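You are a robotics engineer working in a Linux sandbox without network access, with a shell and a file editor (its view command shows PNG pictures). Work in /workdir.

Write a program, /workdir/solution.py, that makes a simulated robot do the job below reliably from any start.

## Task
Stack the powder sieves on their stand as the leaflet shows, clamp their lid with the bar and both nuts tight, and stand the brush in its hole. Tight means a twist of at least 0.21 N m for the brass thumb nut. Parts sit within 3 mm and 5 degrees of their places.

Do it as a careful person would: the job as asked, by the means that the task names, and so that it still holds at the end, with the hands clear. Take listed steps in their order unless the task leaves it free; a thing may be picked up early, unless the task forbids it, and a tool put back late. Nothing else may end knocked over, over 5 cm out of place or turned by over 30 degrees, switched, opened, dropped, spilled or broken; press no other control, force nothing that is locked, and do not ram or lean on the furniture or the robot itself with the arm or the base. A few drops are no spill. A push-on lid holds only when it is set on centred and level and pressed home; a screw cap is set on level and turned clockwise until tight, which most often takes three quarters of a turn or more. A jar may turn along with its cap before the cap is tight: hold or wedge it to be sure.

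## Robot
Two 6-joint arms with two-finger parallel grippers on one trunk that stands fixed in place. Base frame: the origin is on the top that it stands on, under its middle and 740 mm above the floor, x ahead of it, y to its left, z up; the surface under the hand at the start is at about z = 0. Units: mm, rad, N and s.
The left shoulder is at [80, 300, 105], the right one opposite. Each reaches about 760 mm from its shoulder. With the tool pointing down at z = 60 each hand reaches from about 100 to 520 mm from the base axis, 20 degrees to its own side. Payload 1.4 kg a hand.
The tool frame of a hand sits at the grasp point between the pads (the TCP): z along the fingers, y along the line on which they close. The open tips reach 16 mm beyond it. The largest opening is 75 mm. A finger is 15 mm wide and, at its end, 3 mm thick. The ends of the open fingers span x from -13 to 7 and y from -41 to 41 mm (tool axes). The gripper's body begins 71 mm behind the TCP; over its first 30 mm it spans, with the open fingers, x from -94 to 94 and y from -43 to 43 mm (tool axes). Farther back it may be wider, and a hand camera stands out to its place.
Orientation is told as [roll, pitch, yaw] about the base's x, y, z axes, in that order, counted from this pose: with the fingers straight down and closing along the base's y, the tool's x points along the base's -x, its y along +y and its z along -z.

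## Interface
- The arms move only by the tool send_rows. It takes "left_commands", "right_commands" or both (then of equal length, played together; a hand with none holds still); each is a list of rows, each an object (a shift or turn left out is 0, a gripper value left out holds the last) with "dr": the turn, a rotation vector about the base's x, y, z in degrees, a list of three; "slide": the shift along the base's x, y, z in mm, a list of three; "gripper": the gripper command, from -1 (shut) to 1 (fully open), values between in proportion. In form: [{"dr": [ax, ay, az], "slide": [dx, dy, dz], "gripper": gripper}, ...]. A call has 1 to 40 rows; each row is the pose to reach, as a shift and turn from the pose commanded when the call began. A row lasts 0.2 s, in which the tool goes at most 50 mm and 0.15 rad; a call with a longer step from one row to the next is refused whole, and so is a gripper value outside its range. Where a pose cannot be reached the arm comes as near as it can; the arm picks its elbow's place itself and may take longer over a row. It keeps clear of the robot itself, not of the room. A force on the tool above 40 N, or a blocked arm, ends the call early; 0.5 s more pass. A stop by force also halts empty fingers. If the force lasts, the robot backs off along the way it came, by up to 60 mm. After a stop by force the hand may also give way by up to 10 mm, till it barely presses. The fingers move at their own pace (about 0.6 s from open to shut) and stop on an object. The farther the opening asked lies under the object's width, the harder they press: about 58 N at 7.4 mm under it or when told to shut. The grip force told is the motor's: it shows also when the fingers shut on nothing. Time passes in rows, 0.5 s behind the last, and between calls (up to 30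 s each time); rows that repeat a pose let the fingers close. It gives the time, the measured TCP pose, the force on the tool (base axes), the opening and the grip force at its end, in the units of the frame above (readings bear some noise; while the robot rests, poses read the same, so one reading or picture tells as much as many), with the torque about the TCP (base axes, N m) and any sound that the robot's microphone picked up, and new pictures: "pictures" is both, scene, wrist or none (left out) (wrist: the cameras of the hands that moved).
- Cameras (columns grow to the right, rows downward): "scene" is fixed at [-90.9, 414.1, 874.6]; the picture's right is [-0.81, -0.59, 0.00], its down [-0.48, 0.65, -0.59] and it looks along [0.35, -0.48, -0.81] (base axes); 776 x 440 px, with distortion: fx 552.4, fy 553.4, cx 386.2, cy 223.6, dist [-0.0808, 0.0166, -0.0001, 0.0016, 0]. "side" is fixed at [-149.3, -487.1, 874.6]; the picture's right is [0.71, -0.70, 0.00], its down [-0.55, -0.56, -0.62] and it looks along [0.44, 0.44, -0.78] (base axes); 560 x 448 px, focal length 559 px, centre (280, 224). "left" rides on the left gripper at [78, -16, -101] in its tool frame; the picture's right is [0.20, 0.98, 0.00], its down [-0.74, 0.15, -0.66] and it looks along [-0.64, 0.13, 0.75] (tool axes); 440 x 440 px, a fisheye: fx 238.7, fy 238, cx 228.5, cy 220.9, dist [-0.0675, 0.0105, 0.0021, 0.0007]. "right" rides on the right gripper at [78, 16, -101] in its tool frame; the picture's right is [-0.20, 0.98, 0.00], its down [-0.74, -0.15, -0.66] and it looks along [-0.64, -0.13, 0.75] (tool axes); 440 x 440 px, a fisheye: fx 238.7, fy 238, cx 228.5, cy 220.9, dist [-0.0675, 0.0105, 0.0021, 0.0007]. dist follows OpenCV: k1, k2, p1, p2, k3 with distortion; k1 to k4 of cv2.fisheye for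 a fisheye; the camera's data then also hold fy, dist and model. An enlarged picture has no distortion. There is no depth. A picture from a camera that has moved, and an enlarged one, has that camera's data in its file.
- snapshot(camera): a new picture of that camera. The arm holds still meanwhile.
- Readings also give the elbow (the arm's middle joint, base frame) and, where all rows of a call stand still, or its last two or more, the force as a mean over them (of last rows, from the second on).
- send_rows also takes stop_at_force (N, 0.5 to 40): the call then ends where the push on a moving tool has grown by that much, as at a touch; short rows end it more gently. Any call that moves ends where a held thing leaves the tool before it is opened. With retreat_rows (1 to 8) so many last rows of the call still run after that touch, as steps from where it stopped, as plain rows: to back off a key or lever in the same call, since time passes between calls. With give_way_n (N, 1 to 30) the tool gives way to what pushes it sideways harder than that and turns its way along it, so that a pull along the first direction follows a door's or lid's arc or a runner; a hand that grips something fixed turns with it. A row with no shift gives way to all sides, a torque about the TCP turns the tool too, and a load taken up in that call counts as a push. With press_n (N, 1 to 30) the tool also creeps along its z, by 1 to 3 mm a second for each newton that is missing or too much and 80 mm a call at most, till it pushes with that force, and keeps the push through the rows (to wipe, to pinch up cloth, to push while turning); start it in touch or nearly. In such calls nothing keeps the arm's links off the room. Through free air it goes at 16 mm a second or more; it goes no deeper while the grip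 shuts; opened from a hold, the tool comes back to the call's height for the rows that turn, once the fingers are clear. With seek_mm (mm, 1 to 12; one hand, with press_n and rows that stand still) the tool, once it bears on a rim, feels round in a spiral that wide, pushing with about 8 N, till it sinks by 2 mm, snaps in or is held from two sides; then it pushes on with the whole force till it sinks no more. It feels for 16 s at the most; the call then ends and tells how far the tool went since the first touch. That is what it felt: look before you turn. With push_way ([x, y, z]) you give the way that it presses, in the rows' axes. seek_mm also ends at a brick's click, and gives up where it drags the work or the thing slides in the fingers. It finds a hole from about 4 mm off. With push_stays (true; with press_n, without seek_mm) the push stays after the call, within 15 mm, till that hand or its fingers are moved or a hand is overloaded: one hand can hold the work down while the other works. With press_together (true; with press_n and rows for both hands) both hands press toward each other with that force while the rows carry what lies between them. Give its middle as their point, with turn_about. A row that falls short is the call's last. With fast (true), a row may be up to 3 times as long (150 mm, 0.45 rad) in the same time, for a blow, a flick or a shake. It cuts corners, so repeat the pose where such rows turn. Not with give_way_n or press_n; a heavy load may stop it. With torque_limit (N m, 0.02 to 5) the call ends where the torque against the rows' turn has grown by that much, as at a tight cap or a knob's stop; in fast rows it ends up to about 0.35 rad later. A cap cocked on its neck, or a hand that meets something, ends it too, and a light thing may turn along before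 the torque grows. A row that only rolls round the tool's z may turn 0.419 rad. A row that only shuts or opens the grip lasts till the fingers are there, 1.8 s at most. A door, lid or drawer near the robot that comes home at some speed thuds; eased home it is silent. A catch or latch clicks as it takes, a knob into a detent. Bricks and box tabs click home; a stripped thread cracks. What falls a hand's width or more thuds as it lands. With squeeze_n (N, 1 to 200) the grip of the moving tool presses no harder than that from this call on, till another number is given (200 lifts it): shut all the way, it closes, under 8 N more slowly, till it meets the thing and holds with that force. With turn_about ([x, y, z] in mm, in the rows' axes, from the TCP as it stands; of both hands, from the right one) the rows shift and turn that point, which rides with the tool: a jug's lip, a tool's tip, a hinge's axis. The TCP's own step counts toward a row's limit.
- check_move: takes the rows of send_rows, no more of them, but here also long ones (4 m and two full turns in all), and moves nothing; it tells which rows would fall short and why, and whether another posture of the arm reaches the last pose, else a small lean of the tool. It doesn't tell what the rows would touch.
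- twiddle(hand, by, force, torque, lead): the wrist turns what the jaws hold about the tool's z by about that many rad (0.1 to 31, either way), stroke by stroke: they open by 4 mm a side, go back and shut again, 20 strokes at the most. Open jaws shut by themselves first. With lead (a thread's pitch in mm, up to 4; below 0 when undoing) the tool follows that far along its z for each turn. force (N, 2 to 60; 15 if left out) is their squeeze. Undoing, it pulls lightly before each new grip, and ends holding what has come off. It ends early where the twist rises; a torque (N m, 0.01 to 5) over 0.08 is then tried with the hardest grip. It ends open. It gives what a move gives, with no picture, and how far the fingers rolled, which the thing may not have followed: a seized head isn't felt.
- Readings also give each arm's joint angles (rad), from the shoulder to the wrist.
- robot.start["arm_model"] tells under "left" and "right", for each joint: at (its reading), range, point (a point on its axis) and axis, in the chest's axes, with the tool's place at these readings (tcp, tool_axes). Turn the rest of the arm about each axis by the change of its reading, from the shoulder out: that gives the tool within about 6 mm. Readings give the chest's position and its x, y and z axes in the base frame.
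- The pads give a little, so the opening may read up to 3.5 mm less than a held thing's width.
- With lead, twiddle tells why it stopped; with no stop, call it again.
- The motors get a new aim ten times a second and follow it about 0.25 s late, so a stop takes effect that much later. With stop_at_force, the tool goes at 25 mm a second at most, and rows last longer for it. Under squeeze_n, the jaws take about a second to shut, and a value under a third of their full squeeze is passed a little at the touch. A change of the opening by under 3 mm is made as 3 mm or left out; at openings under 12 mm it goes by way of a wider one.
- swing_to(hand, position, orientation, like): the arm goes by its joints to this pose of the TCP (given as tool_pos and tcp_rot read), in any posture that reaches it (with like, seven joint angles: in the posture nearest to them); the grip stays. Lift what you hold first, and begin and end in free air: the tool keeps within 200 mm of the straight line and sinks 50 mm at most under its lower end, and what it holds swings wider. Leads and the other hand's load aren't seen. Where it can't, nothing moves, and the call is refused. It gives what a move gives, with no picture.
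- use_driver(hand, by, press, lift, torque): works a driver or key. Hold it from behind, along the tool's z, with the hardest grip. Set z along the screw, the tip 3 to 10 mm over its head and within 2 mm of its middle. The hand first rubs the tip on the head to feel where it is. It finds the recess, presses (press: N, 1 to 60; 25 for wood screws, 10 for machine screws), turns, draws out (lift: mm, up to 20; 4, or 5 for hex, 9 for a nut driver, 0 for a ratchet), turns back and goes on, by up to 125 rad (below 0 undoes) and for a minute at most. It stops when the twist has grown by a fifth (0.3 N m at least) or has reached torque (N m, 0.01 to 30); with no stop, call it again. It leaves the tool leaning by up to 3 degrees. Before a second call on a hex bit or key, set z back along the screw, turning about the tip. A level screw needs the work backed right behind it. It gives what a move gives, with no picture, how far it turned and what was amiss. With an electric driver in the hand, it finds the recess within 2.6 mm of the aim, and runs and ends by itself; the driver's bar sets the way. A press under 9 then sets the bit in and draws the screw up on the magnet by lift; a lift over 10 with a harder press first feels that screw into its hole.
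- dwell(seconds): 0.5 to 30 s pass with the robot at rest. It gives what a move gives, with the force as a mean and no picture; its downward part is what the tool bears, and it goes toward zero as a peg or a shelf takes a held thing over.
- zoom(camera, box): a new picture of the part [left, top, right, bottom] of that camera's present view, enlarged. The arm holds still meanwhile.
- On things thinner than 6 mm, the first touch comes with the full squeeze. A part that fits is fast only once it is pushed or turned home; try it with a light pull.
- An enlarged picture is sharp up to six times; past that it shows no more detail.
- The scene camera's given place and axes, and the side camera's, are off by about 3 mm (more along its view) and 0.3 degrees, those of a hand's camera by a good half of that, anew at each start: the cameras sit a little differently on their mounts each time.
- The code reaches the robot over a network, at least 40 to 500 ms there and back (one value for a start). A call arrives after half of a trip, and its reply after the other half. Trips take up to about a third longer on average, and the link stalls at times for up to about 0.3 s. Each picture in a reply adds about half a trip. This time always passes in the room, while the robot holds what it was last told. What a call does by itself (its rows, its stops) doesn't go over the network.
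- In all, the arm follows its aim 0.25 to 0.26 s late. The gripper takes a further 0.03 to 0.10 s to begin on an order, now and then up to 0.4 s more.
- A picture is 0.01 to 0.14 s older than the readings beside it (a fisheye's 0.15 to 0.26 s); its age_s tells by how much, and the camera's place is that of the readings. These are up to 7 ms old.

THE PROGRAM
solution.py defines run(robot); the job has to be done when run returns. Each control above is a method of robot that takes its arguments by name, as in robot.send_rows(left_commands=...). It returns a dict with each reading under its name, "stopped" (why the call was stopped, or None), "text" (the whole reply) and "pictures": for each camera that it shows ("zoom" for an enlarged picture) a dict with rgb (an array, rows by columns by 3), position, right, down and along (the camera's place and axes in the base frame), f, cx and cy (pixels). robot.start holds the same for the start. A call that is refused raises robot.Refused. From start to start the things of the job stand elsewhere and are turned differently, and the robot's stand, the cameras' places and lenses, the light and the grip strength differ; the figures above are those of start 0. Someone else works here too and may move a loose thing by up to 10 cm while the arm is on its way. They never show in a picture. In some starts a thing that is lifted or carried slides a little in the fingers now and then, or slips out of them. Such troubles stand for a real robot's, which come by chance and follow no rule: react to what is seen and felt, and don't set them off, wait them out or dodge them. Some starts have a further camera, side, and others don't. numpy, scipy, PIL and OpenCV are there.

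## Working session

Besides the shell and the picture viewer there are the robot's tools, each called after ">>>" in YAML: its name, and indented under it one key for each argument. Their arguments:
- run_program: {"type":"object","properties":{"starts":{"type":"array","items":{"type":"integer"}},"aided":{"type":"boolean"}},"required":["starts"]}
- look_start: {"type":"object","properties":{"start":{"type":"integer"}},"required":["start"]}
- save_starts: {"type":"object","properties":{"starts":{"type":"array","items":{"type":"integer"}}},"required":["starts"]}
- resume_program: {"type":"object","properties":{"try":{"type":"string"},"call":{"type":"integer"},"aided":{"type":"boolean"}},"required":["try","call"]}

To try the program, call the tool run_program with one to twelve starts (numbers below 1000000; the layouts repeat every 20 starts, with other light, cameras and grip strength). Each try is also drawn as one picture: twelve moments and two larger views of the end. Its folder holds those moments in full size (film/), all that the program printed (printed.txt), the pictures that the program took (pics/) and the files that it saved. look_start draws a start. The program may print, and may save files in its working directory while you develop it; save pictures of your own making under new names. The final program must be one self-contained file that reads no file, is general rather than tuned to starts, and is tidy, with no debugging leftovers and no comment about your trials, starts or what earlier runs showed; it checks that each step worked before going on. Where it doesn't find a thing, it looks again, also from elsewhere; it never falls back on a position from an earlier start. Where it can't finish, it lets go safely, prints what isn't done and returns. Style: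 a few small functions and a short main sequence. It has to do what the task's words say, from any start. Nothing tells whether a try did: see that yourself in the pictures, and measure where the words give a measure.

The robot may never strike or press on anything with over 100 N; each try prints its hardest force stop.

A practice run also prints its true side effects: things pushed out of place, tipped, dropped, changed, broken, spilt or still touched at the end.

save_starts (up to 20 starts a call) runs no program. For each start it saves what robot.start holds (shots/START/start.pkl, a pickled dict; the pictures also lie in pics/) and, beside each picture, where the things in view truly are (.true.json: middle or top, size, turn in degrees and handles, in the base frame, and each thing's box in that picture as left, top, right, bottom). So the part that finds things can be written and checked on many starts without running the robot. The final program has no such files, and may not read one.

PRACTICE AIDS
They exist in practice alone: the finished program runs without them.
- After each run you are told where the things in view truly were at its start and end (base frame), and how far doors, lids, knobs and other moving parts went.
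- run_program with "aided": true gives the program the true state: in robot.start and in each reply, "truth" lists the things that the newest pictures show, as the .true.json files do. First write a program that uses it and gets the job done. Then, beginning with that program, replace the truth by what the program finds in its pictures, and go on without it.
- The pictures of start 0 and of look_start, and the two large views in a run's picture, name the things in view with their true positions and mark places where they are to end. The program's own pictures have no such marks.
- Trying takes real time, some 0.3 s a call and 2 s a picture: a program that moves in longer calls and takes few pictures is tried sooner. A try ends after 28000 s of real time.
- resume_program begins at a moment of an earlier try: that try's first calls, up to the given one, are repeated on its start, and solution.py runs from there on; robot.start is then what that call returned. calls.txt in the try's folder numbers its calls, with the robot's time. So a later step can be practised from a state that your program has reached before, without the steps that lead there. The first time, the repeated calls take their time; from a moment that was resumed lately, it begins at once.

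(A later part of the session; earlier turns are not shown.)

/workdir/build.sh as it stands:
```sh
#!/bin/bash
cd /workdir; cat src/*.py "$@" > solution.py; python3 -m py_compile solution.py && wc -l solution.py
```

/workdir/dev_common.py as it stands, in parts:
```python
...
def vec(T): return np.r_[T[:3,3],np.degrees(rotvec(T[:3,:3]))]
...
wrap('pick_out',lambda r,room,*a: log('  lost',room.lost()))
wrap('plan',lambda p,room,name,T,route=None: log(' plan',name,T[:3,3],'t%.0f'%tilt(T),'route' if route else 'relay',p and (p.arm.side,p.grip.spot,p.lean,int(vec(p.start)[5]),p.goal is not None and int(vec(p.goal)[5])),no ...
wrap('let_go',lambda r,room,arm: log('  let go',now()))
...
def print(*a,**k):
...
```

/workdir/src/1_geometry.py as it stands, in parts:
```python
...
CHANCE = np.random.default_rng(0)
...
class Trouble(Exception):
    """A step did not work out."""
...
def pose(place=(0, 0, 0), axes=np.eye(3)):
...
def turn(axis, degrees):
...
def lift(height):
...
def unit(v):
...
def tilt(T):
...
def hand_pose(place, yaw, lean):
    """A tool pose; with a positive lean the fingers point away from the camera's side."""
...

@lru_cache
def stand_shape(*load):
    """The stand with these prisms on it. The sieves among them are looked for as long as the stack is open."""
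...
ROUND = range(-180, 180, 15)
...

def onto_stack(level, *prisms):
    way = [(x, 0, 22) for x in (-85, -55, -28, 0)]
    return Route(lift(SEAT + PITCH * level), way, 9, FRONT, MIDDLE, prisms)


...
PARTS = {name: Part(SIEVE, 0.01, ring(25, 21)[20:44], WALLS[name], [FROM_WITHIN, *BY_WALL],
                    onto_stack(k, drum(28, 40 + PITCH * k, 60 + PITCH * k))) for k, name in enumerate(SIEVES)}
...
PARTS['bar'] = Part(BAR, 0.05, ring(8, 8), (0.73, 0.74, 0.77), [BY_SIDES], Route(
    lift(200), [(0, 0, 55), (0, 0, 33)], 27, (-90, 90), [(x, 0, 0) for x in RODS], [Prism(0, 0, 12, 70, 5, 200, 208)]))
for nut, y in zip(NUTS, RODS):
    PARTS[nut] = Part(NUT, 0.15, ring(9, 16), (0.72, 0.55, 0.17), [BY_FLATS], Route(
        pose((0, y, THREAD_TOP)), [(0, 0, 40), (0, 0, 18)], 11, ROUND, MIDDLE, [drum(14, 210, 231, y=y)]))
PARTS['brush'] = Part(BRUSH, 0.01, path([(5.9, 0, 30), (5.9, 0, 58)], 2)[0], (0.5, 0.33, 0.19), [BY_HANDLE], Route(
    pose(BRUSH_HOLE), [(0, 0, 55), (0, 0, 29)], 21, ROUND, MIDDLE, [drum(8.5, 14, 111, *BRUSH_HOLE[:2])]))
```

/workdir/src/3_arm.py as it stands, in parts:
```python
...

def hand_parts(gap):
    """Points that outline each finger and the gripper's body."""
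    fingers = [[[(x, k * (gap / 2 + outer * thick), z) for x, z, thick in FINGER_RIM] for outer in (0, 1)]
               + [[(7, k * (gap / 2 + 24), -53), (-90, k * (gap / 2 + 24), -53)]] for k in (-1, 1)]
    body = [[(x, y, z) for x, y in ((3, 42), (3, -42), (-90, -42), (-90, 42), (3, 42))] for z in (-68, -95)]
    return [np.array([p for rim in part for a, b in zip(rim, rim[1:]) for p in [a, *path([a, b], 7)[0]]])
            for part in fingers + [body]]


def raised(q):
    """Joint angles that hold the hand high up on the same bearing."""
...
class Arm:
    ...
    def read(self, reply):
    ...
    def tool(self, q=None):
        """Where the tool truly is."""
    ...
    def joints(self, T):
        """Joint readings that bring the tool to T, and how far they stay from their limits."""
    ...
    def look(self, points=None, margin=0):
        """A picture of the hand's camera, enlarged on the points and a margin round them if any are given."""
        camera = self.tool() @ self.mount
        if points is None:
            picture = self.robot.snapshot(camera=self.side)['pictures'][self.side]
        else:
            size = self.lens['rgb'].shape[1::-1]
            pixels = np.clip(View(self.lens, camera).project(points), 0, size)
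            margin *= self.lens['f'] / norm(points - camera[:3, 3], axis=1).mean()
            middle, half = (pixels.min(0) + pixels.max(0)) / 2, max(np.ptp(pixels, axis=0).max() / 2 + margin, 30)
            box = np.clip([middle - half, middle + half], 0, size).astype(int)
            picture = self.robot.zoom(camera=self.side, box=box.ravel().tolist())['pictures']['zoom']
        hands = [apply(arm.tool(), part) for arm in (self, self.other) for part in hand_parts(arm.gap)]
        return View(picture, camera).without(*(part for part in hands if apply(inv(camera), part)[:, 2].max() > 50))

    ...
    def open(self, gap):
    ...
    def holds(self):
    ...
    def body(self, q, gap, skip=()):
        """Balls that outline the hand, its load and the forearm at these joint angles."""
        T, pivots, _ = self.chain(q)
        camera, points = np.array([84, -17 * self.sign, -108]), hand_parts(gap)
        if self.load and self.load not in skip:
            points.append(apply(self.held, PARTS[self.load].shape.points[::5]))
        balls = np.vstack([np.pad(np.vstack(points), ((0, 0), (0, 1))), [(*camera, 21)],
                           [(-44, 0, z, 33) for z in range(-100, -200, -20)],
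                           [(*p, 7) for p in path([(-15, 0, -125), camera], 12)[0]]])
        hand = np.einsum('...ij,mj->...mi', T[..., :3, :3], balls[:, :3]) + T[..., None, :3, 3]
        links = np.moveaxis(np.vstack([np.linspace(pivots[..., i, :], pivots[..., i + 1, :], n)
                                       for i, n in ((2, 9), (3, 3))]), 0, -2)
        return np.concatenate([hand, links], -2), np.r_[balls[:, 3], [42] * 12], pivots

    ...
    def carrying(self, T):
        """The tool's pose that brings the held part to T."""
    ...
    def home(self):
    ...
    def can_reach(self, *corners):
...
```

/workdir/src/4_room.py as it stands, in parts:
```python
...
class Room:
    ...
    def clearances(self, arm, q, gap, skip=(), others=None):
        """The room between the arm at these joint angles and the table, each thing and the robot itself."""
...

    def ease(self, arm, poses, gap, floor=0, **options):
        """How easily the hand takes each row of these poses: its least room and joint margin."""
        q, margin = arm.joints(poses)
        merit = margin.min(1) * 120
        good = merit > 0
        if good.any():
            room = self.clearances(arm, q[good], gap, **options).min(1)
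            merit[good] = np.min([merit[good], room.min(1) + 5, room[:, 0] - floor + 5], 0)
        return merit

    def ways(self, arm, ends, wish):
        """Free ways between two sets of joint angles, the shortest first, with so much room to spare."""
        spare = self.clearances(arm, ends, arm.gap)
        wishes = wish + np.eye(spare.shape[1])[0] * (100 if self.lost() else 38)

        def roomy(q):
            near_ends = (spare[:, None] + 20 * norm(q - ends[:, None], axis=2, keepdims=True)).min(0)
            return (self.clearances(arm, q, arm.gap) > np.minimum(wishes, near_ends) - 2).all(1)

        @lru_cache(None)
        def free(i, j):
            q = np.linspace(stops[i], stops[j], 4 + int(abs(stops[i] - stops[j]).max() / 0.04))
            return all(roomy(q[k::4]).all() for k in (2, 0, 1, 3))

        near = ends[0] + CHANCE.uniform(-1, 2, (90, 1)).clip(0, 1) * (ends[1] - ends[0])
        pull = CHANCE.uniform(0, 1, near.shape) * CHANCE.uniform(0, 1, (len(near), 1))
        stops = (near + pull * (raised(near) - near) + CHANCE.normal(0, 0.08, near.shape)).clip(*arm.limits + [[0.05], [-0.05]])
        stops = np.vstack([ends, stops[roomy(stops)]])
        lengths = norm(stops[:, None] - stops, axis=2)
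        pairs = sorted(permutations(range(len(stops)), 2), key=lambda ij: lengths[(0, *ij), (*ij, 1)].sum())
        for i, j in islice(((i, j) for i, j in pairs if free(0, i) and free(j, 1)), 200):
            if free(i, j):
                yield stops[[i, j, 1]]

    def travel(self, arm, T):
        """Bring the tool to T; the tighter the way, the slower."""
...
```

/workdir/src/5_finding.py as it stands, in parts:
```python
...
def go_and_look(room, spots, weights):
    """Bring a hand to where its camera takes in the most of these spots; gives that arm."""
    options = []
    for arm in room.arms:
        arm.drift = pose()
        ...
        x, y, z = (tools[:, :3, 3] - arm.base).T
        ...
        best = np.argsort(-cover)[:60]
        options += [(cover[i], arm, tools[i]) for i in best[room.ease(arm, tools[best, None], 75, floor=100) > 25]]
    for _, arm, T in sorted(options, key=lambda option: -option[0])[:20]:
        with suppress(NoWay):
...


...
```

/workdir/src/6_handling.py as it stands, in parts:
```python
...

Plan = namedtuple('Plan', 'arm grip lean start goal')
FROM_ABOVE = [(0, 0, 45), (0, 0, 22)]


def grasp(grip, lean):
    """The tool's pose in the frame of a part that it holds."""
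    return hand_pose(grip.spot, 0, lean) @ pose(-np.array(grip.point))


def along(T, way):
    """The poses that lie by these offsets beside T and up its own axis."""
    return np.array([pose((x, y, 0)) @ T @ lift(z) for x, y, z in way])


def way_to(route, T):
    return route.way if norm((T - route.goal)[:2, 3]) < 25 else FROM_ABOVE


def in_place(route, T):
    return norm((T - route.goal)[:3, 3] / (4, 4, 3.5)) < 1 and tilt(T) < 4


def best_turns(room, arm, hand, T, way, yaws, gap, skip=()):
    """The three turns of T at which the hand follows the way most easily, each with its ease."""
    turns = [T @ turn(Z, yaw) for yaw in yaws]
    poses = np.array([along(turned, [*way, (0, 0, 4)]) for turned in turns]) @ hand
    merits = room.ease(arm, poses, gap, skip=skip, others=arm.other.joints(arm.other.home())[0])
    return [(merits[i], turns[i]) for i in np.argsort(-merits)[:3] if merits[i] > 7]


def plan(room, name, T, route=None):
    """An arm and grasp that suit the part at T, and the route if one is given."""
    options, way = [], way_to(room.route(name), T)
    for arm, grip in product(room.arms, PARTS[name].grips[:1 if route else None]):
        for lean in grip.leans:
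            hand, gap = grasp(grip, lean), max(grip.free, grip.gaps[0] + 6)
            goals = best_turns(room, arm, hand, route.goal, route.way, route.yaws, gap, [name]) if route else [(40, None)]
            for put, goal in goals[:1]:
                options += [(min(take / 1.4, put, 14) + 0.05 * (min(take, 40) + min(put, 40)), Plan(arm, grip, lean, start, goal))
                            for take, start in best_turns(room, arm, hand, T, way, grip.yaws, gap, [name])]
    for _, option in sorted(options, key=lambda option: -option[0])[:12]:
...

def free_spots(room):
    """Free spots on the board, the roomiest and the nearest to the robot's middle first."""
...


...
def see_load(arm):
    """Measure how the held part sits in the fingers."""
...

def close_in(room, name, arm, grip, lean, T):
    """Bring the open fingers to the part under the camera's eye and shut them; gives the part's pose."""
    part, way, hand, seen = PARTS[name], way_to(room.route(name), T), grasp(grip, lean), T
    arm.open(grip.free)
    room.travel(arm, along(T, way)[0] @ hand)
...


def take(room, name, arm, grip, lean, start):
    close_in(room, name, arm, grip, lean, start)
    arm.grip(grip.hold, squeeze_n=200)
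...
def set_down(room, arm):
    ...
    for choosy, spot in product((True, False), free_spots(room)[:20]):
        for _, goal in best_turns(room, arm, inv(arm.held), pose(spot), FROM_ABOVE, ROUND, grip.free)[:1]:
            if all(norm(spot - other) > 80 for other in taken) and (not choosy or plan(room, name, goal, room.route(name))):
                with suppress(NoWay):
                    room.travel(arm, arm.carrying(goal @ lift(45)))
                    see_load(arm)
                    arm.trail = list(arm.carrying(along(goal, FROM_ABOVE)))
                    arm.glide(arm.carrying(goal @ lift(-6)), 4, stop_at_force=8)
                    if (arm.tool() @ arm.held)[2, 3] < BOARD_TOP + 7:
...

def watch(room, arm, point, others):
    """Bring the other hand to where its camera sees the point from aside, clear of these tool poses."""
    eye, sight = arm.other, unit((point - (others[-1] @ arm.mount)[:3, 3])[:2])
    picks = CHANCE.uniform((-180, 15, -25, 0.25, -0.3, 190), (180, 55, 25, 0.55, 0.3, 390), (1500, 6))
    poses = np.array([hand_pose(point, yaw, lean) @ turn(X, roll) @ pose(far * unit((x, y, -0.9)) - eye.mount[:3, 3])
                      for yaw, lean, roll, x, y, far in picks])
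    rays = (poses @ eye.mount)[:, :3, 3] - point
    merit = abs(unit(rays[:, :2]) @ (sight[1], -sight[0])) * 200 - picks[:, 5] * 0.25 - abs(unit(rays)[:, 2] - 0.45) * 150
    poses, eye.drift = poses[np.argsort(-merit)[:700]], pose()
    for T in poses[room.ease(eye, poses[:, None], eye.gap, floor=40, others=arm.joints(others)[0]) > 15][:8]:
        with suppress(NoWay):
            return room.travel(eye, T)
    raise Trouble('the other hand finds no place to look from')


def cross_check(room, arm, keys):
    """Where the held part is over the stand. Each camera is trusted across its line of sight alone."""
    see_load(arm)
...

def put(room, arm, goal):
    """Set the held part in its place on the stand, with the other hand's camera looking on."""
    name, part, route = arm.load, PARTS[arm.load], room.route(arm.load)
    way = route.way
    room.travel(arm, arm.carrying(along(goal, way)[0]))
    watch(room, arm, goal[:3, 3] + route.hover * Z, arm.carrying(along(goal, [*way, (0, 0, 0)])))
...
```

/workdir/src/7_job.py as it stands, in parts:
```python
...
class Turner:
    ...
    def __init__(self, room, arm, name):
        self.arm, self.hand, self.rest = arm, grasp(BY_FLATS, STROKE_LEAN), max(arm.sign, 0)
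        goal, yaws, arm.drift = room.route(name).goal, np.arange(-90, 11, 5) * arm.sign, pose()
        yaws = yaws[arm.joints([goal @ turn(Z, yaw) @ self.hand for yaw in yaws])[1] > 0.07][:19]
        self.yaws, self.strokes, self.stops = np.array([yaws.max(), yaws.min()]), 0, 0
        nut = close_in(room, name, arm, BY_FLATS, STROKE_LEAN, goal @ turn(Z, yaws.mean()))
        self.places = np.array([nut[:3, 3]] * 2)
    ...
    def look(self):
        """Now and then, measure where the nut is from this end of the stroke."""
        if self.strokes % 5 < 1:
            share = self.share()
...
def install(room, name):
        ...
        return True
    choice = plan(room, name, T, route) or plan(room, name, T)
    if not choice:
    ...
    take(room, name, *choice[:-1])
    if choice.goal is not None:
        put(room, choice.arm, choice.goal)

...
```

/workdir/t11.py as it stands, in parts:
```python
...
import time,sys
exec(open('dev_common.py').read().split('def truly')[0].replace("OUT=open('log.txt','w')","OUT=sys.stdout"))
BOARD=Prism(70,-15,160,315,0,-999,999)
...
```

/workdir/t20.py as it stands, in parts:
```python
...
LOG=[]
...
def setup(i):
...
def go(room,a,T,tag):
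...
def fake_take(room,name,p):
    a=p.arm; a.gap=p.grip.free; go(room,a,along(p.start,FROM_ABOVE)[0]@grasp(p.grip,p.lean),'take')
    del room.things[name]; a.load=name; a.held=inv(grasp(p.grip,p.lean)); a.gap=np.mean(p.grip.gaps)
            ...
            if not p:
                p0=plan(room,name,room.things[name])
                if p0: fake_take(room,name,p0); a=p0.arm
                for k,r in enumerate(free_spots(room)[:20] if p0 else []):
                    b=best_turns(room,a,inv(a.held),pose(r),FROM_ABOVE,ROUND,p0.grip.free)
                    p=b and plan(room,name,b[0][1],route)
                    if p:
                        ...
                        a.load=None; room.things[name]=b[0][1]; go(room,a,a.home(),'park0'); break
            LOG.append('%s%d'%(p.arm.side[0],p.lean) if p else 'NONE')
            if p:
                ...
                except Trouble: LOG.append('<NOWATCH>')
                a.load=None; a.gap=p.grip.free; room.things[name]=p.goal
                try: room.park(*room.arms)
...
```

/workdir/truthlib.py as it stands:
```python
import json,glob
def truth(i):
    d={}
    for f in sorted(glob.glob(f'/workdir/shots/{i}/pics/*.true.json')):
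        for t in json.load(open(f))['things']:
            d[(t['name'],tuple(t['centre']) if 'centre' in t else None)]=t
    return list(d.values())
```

```bash
cd /workdir && cat > t27.py <<'E'
from t20 import *
import cProfile,pstats
for i,name in ((5,'white'),(7,'pan')):
    room,S=setup(i); room.loose=list(room.things)
    if name=='white': room.things.pop('pan'); room.loose.remove('pan'); room.stack+=PARTS['pan'].route.prisms
    route=room.route(name); pr=cProfile.Profile(); pr.enable(); p=plan(room,name,room.things[name],route); a=p.arm; fake_take(room,name,p); P=a.carrying(along(p.goal,[*route.way,(0,0,0)]))
    g=a.joints(P[0])[0]; print(a.side,a.q,g,a.limits)
    q=np.linspace(a.q,g,12); print(room.clearances(a,q,a.gap).astype(int))
    q=np.linspace(g,raised(g),8); print(room.clearances(a,q,a.gap).astype(int))
    go(room,a,P[0],'put'); watch(room,a,p.goal[:3,3]+route.hover*Z,P); pr.disable(); print(LOG)
pstats.Stats(pr).sort_stats('tottime').print_stats(10)
E
OMP_NUM_THREADS=1 python3 t27.py | cut -c1-170
```

```text
left [ 0.15 -0.09  2.06  1.08  1.56 -0.11] [0.95 0.01 1.89 1.19 1.64 0.95] [[-2.58 -1.54  0.03 -1.54  0.03 -2.06]
 [ 3.02  2.06  3.05  1.54  3.11  2.06]]
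[[ 62  50 189  89 408  47 308  80 172 330 101 413 259 300 957 163 126]
 [ 64  52 192  71 391  64 293  85 163 311 103 396 245 286 957 171 137]
 [ 66  54 196  52 375  82 277  91 156 292 107 380 231 273 957 183 154]
 [ 68  56 201  33 360 101 262  98 150 274 112 364 219 262 957 197 176]
 [ 70  58 207  14 344 120 247 107 148 255 118 348 207 252 957 214 204]
 [ 71  59 215  -3 329 140 233 117 147 236 128 334 197 243 957 233 235]
 [ 73  61 224 -13 316 159 221 126 149 219 140 320 188 237 957 253 269]
 [ 75  63 234 -30 303 179 209 137 154 201 150 308 182 233 957 276 305]
 [ 77  65 246 -19 291 198 199 148 161 185 161 297 178 231 957 272 343]
 [ 78  66 258   0 281 218 190 160 169 170 174 288 176 231 957 237 382]
 [ 80  68 272  -3 272 234 184 172 178 157 188 281 177 235 957 204 422]
 [ 81  69 287   9 265 249 180 184 190 146 204 277 181 240 957 174 438]]
[[ 81  69 287   9 265 249 180 184 190 146 204 277 181 240 957 174 438]
 [116 104 294   0 270 276 179 216 203 152 232 282 189 262 957 190 480]
 [155 143 306  27 274 299 193 248 218 176 255 295 205 270 957 191 513]
 [196 184 321  28 293 324 223 280 244 208 281 301 235 291 957 189 539]
 [239 227 341  48 325 350 264 308 277 247 310 321 273 323 957 197 533]
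 [284 272 363  89 366 376 305 308 315 288 344 353 313 361 957 221 520]
 [315 316 388 131 408 378 346 308 355 332 379 395 356 403 957 258 500]
 [311 324 414 174 451 380 391 308 397 377 415 439 401 446 957 303 473]]
['!put:no free way']
right [ 0.03 -0.44  2.38  0.75  2.    0.72] [ 1.26 -0.18  2.19  0.92  2.15  1.2 ] [[-2.58 -1.54  0.03 -1.54  0.03 -2.06]
 [ 3.02  2.06  3.05  1.54  3.11  2.06]]
[[ 62  50 213  84 348 117 417  42 304 273  93 335  92 240 136 957 175 227]
 [ 62  50 209  78 329 128 400  27 285 262  93 322  94 217 112 957 189 247]
 [ 62  50 207  71 310 143 383  25 268 245  95 311 105 198  90 957 202 267]
 [ 62  50 208  46 292 162 368  24 251 227  98 295 120 181  70 957 216 288]
 [ 62  50 211  23 273 184 354  24 235 206 103 277 138 168  56 957 230 308]
 [ 62  50 217   5 255 208 343  30 221 188 111 259 154 161  50 957 244 328]
 [ 62  50 226   1 239 234 330  49 210 174 119 241 175 160  53 957 257 349]
 [ 62  50 237   0 224 261 313  73 202 164 129 226 198 165  64 957 243 359]
 [ 62  50 251  -2 212 287 299  99 186 160 140 217 223 177  82 957 197 368]
 [ 62  50 267   3 203 315 283 126 168 163 152 213 250 193 105 957 149 377]
 [ 62  50 285  21 195 342 270 153 149 172 164 215 277 213 130 957 101 386]
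 [ 61  50 305  32 175 369 263 180 136 186 177 222 304 237 158 957  54 396]]
[[ 61  50 305  32 175 369 263 180 136 186 177 222 304 237 158 957  54 396]
 [104  92 314  36 171 392 247 206 130 185 217 216 324 245 180 957  67 467]
 [150 138 325  40 190 416 251 236 153 202 255 228 345 264 211 957 115 525]
 [197 185 340  36 225 439 274 269 195 233 293 256 367 292 246 957 116 555]
 [246 234 357  52 268 453 310 303 244 271 310 293 388 324 284 957 116 558]
 [294 282 376  94 314 453 355 337 288 313 309 336 404 360 322 957 140 545]
 [313 328 396 140 361 452 403 370 335 357 309 380 405 398 360 957 196 518]
 [311 331 418 186 408 452 450 387 382 401 309 426 405 435 397 957 265 477]]
['!put:no free way', '!put:no free way']
         29370362 function calls (29369956 primitive calls) in 33.319 seconds

   Ordered by: internal time
   List reduced from 287 to 10 due to restriction <10>

   ncalls  tottime  percall  cumtime  percall filename:lineno(function)
   234716    3.071    0.000   17.542    0.000 <string>:85(path)
     1534    2.733    0.002   32.399    0.021 <string>:646(clearances)
   101274    2.487    0.000    2.503    0.000 <string>:123(outside)
    50637    1.277    0.000    4.466    0.000 <string>:122(distance)
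   602189    1.159    0.000    1.159    0.000 {method 'reduce' of 'numpy.ufunc' objects}
```

```bash
cd /workdir && python3 - <<'E'
def sub(f,a,b,n=1):
    s=open(f).read(); assert s.count(a)>=1,(f,a); open(f,'w').write(s.replace(a,b) if n==0 else s.replace(a,b,n))
g='src/1_geometry.py'
sub(g,"for x in (-85, -55, -28, 0)]","for x in (-135, -110, -85, -60, -30, 0)]")
sub(g,"[(0, 0, 55), (0, 0, 33)]","from_above(80, 55, 33)")
sub(g,"[(0, 0, 40), (0, 0, 18)]","from_above(60, 40, 18)")
sub(g,"[(0, 0, 55), (0, 0, 29)]","from_above(80, 55, 29)")
sub(g,'''def onto_stack(''','''def from_above(*heights):
    return [(0, 0, z) for z in heights]


def onto_stack(''')
a='src/3_arm.py'
sub(a,"def hand_parts(gap):","@lru_cache\ndef hand_parts(gap):")
sub(a,"hand_parts(arm.gap)]","hand_parts(round(arm.gap))]")
sub(a,"-108]), hand_parts(gap)","-108]), list(hand_parts(round(gap)))")
r='src/4_room.py'
s=open(r).read(); i=s.index("    def ease("); j=s.index("    def ways(")
s=s[:i]+'''    def ease(self, arm, poses, gap, floor=0, **options):
        """How easily the hand follows each row of poses from each of them on; it needs most room where it comes in."""
        q, margin = arm.joints(poses)
        room, good = np.zeros(margin.shape), np.minimum(margin, margin[:, -1:]) > 0
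        if good.any():
            gaps = self.clearances(arm, q[good], gap, **options)
            room[good] = np.minimum(gaps.min(1), gaps[:, 0] - floor)
        onward = np.minimum.accumulate(np.minimum(120 * margin, room + 5)[:, ::-1], 1)[:, ::-1]
        return np.minimum(onward, 0.4 * room + 5)

'''+s[j:]
open(r,'w').write(s)
sub('src/5_finding.py',"room.ease(arm, tools[best, None], 75, floor=100) > 25]]","room.ease(arm, tools[best, None], 75, floor=100)[:, 0] > 13]]")
h='src/6_handling.py'
s=open(h).read(); i=s.index("Plan = namedtuple"); j=s.index("def free_spots(")
s=s[:i]+'''Plan = namedtuple('Plan', 'arm grip lean start goal')
Approach = namedtuple('Approach', 'ease end way')
FROM_ABOVE = from_above(95, 70, 45, 22)


def grasp(grip, lean):
    """The tool's pose in the frame of a part that it holds."""
    return hand_pose(grip.spot, 0, lean) @ pose(-np.array(grip.point))


def along(T, way):
    """The poses that lie by these offsets beside T and up its own axis."""
    return np.array([pose((x, y, 0)) @ T @ lift(z) for x, y, z in way])


def in_place(route, T):
    return norm((T - route.goal)[:3, 3] / (4, 4, 3.5)) < 1 and tilt(T) < 4


def approaches(room, arm, hand, T, way, yaws, gap, skip=()):
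    """The three turns of T that the hand gets to most easily, each with as much of the way as it needs."""
    turns = [T @ turn(Z, yaw) for yaw in yaws]
    poses = np.array([along(turned, [*way, (0, 0, 4)]) for turned in turns]) @ hand
    eases = room.ease(arm, poses, gap, skip=skip, others=arm.other.joints(arm.other.home())[0])[:, :-2]
    firsts = (np.minimum(eases, 16) + 0.3 * np.arange(len(way) - 1)).argmax(1)
    options = [Approach(ease[first], turned, way[first:]) for ease, turned, first in zip(eases, turns, firsts)]
    return sorted((option for option in options if option.ease > 7), key=lambda option: -option.ease)[:3]


def plan(room, name, T, onward):
    """An arm and grasp that suit the part at T, and if it is to go onward, its route too."""
    options, route = [], room.route(name)
    way = route.way if norm((T - route.goal)[:2, 3]) < 25 else FROM_ABOVE
    for arm, grip in product(room.arms, PARTS[name].grips[:1 if onward else None]):
        for lean in grip.leans:
            hand, gap = grasp(grip, lean), max(grip.free, grip.gaps[0] + 6)
            goals = approaches(room, arm, hand, route.goal, route.way, route.yaws, gap, [name]) if onward else [None]
            for goal in goals[:1]:
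                for start in approaches(room, arm, hand, T, way, grip.yaws, gap, [name]):
                    eases = np.array([start.ease / 1.3, (goal or start).ease])
                    options.append((min(*eases, 14) + 0.05 * eases.sum(), Plan(arm, grip, lean, start, goal)))
    for _, option in sorted(options, key=lambda option: -option[0])[:12]:
        poses = along(option.start.end, [*option.start.way, (0, 0, 0)]) @ grasp(option.grip, option.lean)
        if option.arm.can_reach(*option.arm.joints(poses)[0]):
            return option


'''+s[j:]
open(h,'w').write(s)
sub(h,'''def close_in(room, name, arm, grip, lean, T):
    """Bring the open fingers to the part under the camera's eye and shut them; gives the part's pose."""
    part, way, hand, seen = PARTS[name], way_to(room.route(name), T), grasp(grip, lean), T
''','''def close_in(room, name, arm, grip, lean, T, way):
    """Bring the open fingers to the part under the camera's eye; gives the part's pose."""
    part, hand, seen = PARTS[name], grasp(grip, lean), T
''')
sub(h,"close_in(room, name, arm, grip, lean, start)","close_in(room, name, arm, grip, lean, start.end, start.way)")
sub(h,'''        for _, goal in best_turns(room, arm, inv(arm.held), pose(spot), FROM_ABOVE, ROUND, grip.free)[:1]:
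            if all(norm(spot - other) > 80 for other in taken) and (not choosy or plan(room, name, goal, room.route(name))):
                with suppress(NoWay):
                    room.travel(arm, arm.carrying(goal @ lift(45)))
                    see_load(arm)
                    arm.trail = list(arm.carrying(along(goal, FROM_ABOVE)))
''','''        for _, goal, way in approaches(room, arm, inv(arm.held), pose(spot), FROM_ABOVE, ROUND, grip.free, [name])[:1]:
            if all(norm(spot - other) > 80 for other in taken) and (not choosy or plan(room, name, goal, True)):
                with suppress(NoWay):
                    room.travel(arm, arm.carrying(along(goal, way)[0]))
                    see_load(arm)
                    arm.trail = list(arm.carrying(along(goal, way)))
''')
sub(h,"floor=40, others=arm.joints(others)[0]) > 15]","floor=40, others=arm.joints(others)[0])[:, 0] > 10]")
sub(h,"def put(room, arm, goal):","def put(room, arm, goal, way):")
sub(h,"    way = route.way\n    room.travel(arm, arm.carrying(along(goal, way)[0]))","    room.travel(arm, arm.carrying(along(goal, way)[0]))")
j='src/7_job.py'
sub(j,"goal @ turn(Z, yaws.mean()))","goal @ turn(Z, yaws.mean()), from_above(35, 18))")
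sub(j,"plan(room, name, T, route) or plan(room, name, T)","plan(room, name, T, True) or plan(room, name, T, False)")
sub(j,'''    if choice.goal is not None:
        put(room, choice.arm, choice.goal)''','''    if choice.goal:
        put(room, choice.arm, choice.goal.end, choice.goal.way)''')
d='dev_common.py'
sub(d,"lambda p,room,name,T,route=None:","lambda p,room,name,T,route:")
sub(d,"int(vec(p.start)[5]),p.goal is not None and int(vec(p.goal)[5]))","int(vec(p.start.end)[5]),len(p.start.way),int(p.start.ease),p.goal and (int(vec(p.goal.end)[5]),len(p.goal.way),int(p.goal.ease)))")
t='t20.py'
sub(t,"along(p.start,FROM_ABOVE)[0]","along(p.start.end,p.start.way)[0]")
sub(t,"room.things[name],route)","room.things[name],True)")
sub(t,"p0=plan(room,name,room.things[name])","p0=plan(room,name,room.things[name],False)")
sub(t,"b=best_turns(room,a,inv(a.held),pose(r),FROM_ABOVE,ROUND,p0.grip.free)","b=approaches(room,a,inv(a.held),pose(r),FROM_ABOVE,ROUND,p0.grip.free,[name])")
sub(t,"b[0][1],route)","b[0][1],True)")
sub(t,"'%s%d'%(p.arm.side[0],p.lean)","'%s%d(%d/%d,%d/%d)'%(p.arm.side[0],p.lean,len(p.start.way),p.start.ease,len(p.goal.way),p.goal.ease)")
sub(t,"along(p.goal,[*route.way,(0,0,0)])","along(p.goal.end,[*p.goal.way,(0,0,0)])")
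sub(t,"p.goal[:3,3]","p.goal.end[:3,3]")
sub(t,"room.things[name]=p.goal","room.things[name]=p.goal.end")
E
export OMP_NUM_THREADS=1 OPENBLAS_NUM_THREADS=1; (timeout 550 python3 t20.py 0 4 5 8 12 > /tmp/a.txt 2>&1 &  timeout 550 python3 t20.py 6 19 7 11 2 > /tmp/b.txt 2>&1; wait); cat /tmp/a.txt /tmp/b.txt
```

```text
0 [230. -75.]  pan:l35(2/19,3/11) white:l5(2/19,5/13) blue:r5(2/19,5/13)~8 yello:l20(2/17,4/11)~15 green:r12(2/18,4/12) red:r12(2/18,3/12) black:r20(2/17,2/11) lid:r25(2/22,2/15) bar:l35(2/17,2/18)<NOWATCH> left :r30(2/13,2/17)~15 right:r35(2/13,2/21) brush:r55(2/37,3/13) 89s
4 [280.  25.]  pan:l35(2/19,3/11) white:RELAY0(l-30,-26)r5(2/19,5/13) blue:r5(2/21,5/13) yello:l5(2/19,5/13) green:r20(2/17,3/11) red:l20(2/17,3/11) black:l20(2/17,2/11) lid:r25(2/25,2/15) bar:l40(2/16,2/18) left :l30(2/13,2/18) right:l35(2/13,2/21) brush:r55(2/37,2/16) 71s
5 [280.  75.]  pan:r35(2/15,3/11) white:l5(2/19,5/13)!put:no free way blue:r28(2/17,4/11)~15 yello:l5(2/19,5/13)~15 green:l20(2/17,3/11) red:RELAY0(l-30,-26)l20(2/17,3/11) black:l20(2/17,2/11) lid:l25(2/22,2/15) bar:l45(2/16,2/18) left :l35(2/13,2/21) right:r35(2/13,2/21) brush:r55(2/37,2/16) 82s
8 [280.  75.]  pan:r35(2/17,3/11) white:l5(2/21,5/13)!put:no free way blue:r20(2/17,4/11) yello:l5(2/20,5/13) green:l12(2/18,5/12) red:RELAY0(l-30,-26)l12(2/18,2/12) black:l20(2/17,2/11) lid:l25(2/22,2/15) bar:l45(2/16,2/18) left :l35(2/13,2/21) right:l35(2/13,2/21) brush:r55(2/37,2/16) 76s
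12 [280. 125.]  pan:r35(2/17,3/11) white:l5(2/19,5/13) blue:r28(3/17,4/11)!put:no free way yello:l12(2/20,5/12)~8 green:l12(2/18,5/12) red:RELAY0(l-15,-26)l12(2/18,2/12) black:l20(2/17,2/11) lid:l25(2/22,2/15) bar:l50(2/14,2/10) left :l35(2/13,2/21) right:l30(2/13,2/18) brush:r55(2/37,2/16)~15 74s
6 [230. 125.]  pan:r35(2/21,3/11) white:l5(2/22,5/13) blue:r35(2/18,3/11) yello:l5(2/19,5/13)~8 green:l20(2/17,3/11) red:l20(2/17,2/11) black:l20(2/17,2/11) lid:l25(2/22,2/15) bar:l45(2/16,2/10) left :l40(2/12,2/20) right:l35(2/13,2/21) brush:r55(2/37,2/16)~8~15 86s
19 [280.  25.]  pan:r35(2/17,3/11) white:l5(2/19,5/13) blue:r5(3/19,5/13) yello:l35(2/17,3/11) green:l12(2/18,5/12) red:RELAY0(r-30,-26)l20(2/17,3/11) black:l20(2/17,2/11) lid:r25(2/22,2/15) bar:l40(2/16,2/18) left :l30(2/13,2/17) right:r35(2/13,2/21) brush:r55(2/37,2/16) 63s
7 [280. -75.]  pan:r35(2/17,3/11)!put:no free way white:r12(2/18,5/12) blue:r12(2/20,5/12)~8 yello:l20(2/17,4/11) green:r12(2/18,5/12)~8 red:r12(2/18,2/12) black:r20(2/17,2/11) lid:RELAY0(r-30,0)r25(2/21,2/15) bar:l40(2/16,2/18) left :r35(2/13,2/21) right:r35(2/13,2/21) brush:r55(2/37,2/16) 89s
11 [280. -75.]  pan:l35(3/17,3/11) white:r5(2/22,5/13) blue:r20(2/19,4/11) yello:l20(2/17,4/11) green:r12(2/18,5/12)~15 red:r20(2/17,2/11) black:r20(4/17,2/11) lid:l45(2/8,2/14) bar:l40(2/16,2/18) left :r35(2/13,2/21) right:r35(2/13,2/21) brush:r55(2/37,2/16) 68s
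2 [280.  25.]  pan:r35(2/17,3/11) white:l5(2/19,5/13) blue:r5(2/19,5/13) yello:l5(2/21,5/13) green:r20(2/17,3/11) red:l20(2/17,2/11) black:r20(2/17,2/11)~8~15 lid:RELAY0(r-20,0)r25(2/21,2/15) bar:l40(2/16,2/18) left :l30(2/13,2/17) right:l35(2/13,2/21) brush:r55(2/37,2/16)~15 85s
```

```bash
cd /workdir && python3 - <<'E'
def sub(f,a,b,n=1):
    s=open(f).read(); assert s.count(a)>=1,(f,a); open(f,'w').write(s.replace(a,b) if n==0 else s.replace(a,b,n))
r='src/4_room.py'
sub(r,"pull = CHANCE.uniform(0, 1, near.shape) * CHANCE.uniform(0, 1, (len(near), 1))","pull = CHANCE.uniform(0, 1.1, (len(near), 1)) * CHANCE.uniform(0.6, 1.2, near.shape)")
sub(r,"stops = np.vstack([ends, stops[roomy(stops)]])","stops = np.vstack([ends, raised(ends), stops[roomy(stops)]])")
sub(r,"for i, j in pairs if free(0, i) and free(j, 1)), 200)","for i, j in pairs if free(0, i) and free(j, 1)), 300)")
h='src/6_handling.py'
s=open(h).read(); i=s.index("def watch("); j=s.index("def cross_check(")
s=s[:i]+'''def watch(room, arm, point, others):
    """Bring the other hand to where its camera sees the point from aside, clear of these tool poses."""
    eye, sight = arm.other, unit((point - (others[-1] @ arm.mount)[:3, 3])[:2])
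    picks = CHANCE.uniform((-135, 15, -25, 0.25, -0.3, 190), (45, 55, 25, 0.55, 0.3, 390), (2000, 6))
    poses = np.array([hand_pose(point, yaw * eye.sign, lean) @ turn(X, roll) @ pose(far * unit((x, y, -0.9)) - eye.mount[:3, 3])
                      for yaw, lean, roll, x, y, far in picks])
    rays = (poses @ eye.mount)[:, :3, 3] - point
    merit = abs(unit(rays[:, :2]) @ (sight[1], -sight[0])) * 200 - picks[:, 5] * 0.25 - abs(unit(rays)[:, 2] - 0.45) * 150
    poses, eye.drift = poses[np.argsort(-merit)], pose()
    for some in np.split(poses, 5):
        for T in some[room.ease(eye, some[:, None], eye.gap, floor=40, others=arm.joints(others)[0])[:, 0] > 10][:4]:
            with suppress(NoWay):
                return room.travel(eye, T)
    raise Trouble('the other hand finds no place to look from')


'''+s[j:]
open(h,'w').write(s)
t='t20.py'
sub(t,"                try: watch(room,a,p.goal.end[:3,3]+route.hover*Z,P)\n","""                try:
                    pt=p.goal.end[:3,3]+route.hover*Z; watch(room,a,pt,P); r1=pt-(a.other.tool()@a.other.mount)[:3,3]; r2=pt-(P[-1]@a.mount)[:3,3]
                    LOG.append('<%d,%d,%d>'%(np.degrees(np.arccos(unit(r1[:2])@unit(r2[:2]))),norm(r1),-np.degrees(np.arcsin(unit(r1)[2]))))
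""")
sub(t,"'%s%d(%d/%d,%d/%d)'%(p.arm.side[0],p.lean,len(p.start.way),p.start.ease,len(p.goal.way),p.goal.ease)","'%s%d'%(p.arm.side[0],p.lean)")
E
export OMP_NUM_THREADS=1 OPENBLAS_NUM_THREADS=1; (timeout 550 python3 t20.py 0 4 5 8 12 > /tmp/a.txt 2>&1 &  timeout 550 python3 t20.py 6 19 7 11 2 > /tmp/b.txt 2>&1; wait); cat /tmp/a.txt /tmp/b.txt
```

```text
0 [230. -75.]  pan:l35<89,264,22> white:l5<76,312,23> blue:r5<87,303,25> yello:l20<82,284,20> green:r12<88,315,27> red:r12<81,314,26> black:r20<98,270,25> lid:r25<86,252,21> bar:l35<127,263,23> left :r30<98,254,26> right:r35<93,272,27> brush:r55<86,250,26> 77s
4 [280.  25.]  pan:l35<80,273,28> white:RELAY0(l-30,-26)r5<87,320,29> blue:r5<78,321,26> yello:l5<82,301,24> green:r20<93,265,20> red:l20<79,271,26> black:l20<81,270,26> lid:r25<98,295,25> bar:l40<102,232,19> left :l30<87,284,25> right:l35<103,270,28> brush:r55<87,252,29> 61s
5 [280.  75.]  pan:r35<100,278,25> white:l5<83,302,25> blue:r28<88,246,22> yello:l5<94,300,26> green:l20<86,277,28> red:RELAY0(l-30,-26)l20<97,312,27> black:l20<97,269,25> lid:l25<97,260,26> bar:l45<98,244,22> left :l35<86,237,23> right:r35<93,249,24> brush:r55<82,262,26> 62s
8 [280.  75.]  pan:r35<83,300,29> white:l5<88,297,23> blue:r20<77,300,24> yello:l5<79,288,26> green:l12<93,269,22> red:RELAY0(l-30,-26)l12<82,316,27> black:l20<84,291,25> lid:l25<86,280,25> bar:l45<94,218,27> left :l35<94,247,20> right:l35<89,220,23> brush:r55<87,259,27> 68s
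12 [280. 125.]  pan:r35<90,303,26> white:l5<84,290,23> blue:r28<71,239,23> yello:l12<80,302,26> green:l12<86,318,26> red:RELAY0(l-15,-26)l12<85,296,25> black:l20<95,288,21> lid:l25<102,254,27> bar:l50<100,234,24> left :l35<81,243,25> right:l30<81,277,27> brush:r55<91,254,25> 52s
6 [230. 125.]  pan:r35<103,262,25> white:l5<88,307,26> blue:r35<90,263,20> yello:l5<90,316,25> green:l20<84,238,27> red:l20<88,252,26> black:l20<85,261,29> lid:l25<92,290,28> bar:l45<115,244,27> left :l40<99,196,30> right:l35<99,247,20> brush:r55<91,250,28> 49s
19 [280.  25.]  pan:r35<88,265,30> white:l5<96,297,24> blue:r5<80,303,24> yello:l35<91,241,25> green:l12<86,318,28> red:RELAY0(r-30,-26)l20<91,261,22> black:l20<83,287,26> lid:r25<78,229,22> bar:l40<90,246,20> left :l30<95,268,26> right:r35<90,236,20> brush:r55<95,272,24> 58s
7 [280. -75.]  pan:r35<80,292,25> white:r12<91,319,26> blue:r12<105,298,26> yello:l20<86,295,24> green:r12<95,323,28> red:r12<93,319,27> black:r20<88,297,27> lid:RELAY0(r-30,0)r25<93,265,27> bar:l40<94,251,19> left :r35<95,253,26> right:r35<96,247,25> brush:r55<89,243,24> 69s
11 [280. -75.]  pan:l35<103,296,25> white:r5<87,305,27> blue:r20<94,276,26> yello:l20<95,246,16> green:r12<80,300,27> red:r20<97,295,26> black:r20<91,258,22> lid:l45<93,229,19> bar:l40<99,251,20> left :r35<88,265,22> right:r35<83,247,22> brush:r55<82,292,26> 60s
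2 [280.  25.]  pan:r35<92,304,26> white:l5<82,309,23> blue:r5<92,309,24> yello:l5<97,301,24> green:r20<83,301,22> red:l20<85,289,22> black:r20<87,281,26> lid:RELAY0(r-20,0)r25<84,250,27> bar:l40<106,248,26> left :l30<92,265,26> right:l35<102,261,26> brush:r55<93,270,27> 51s
```

```bash
cd /workdir && python3 - <<'E'
def sub(f,a,b,n=1):
    s=open(f).read(); assert s.count(a)>=1,(f,a); open(f,'w').write(s.replace(a,b) if n==0 else s.replace(a,b,n))
j='src/7_job.py'
sub(j,"goal, yaws, arm.drift = room.route(name).goal,","goal, yaws, arm.drift = pose(room.route(name).goal[:3, 3]),")
sub(j,"self.strokes % 5 < 1","self.strokes % 4 == 0")
E
./build.sh dev_common.py; df -h /workdir | tail -1; du -sh runs runs/028_start4; python3 -m pyflakes solution.py 2>&1 | head
```

```text
1348 solution.py
/dev/vda        252G  2.7G   79G   4% /
1.2G	runs
python3.13: No module named pyflakes
```

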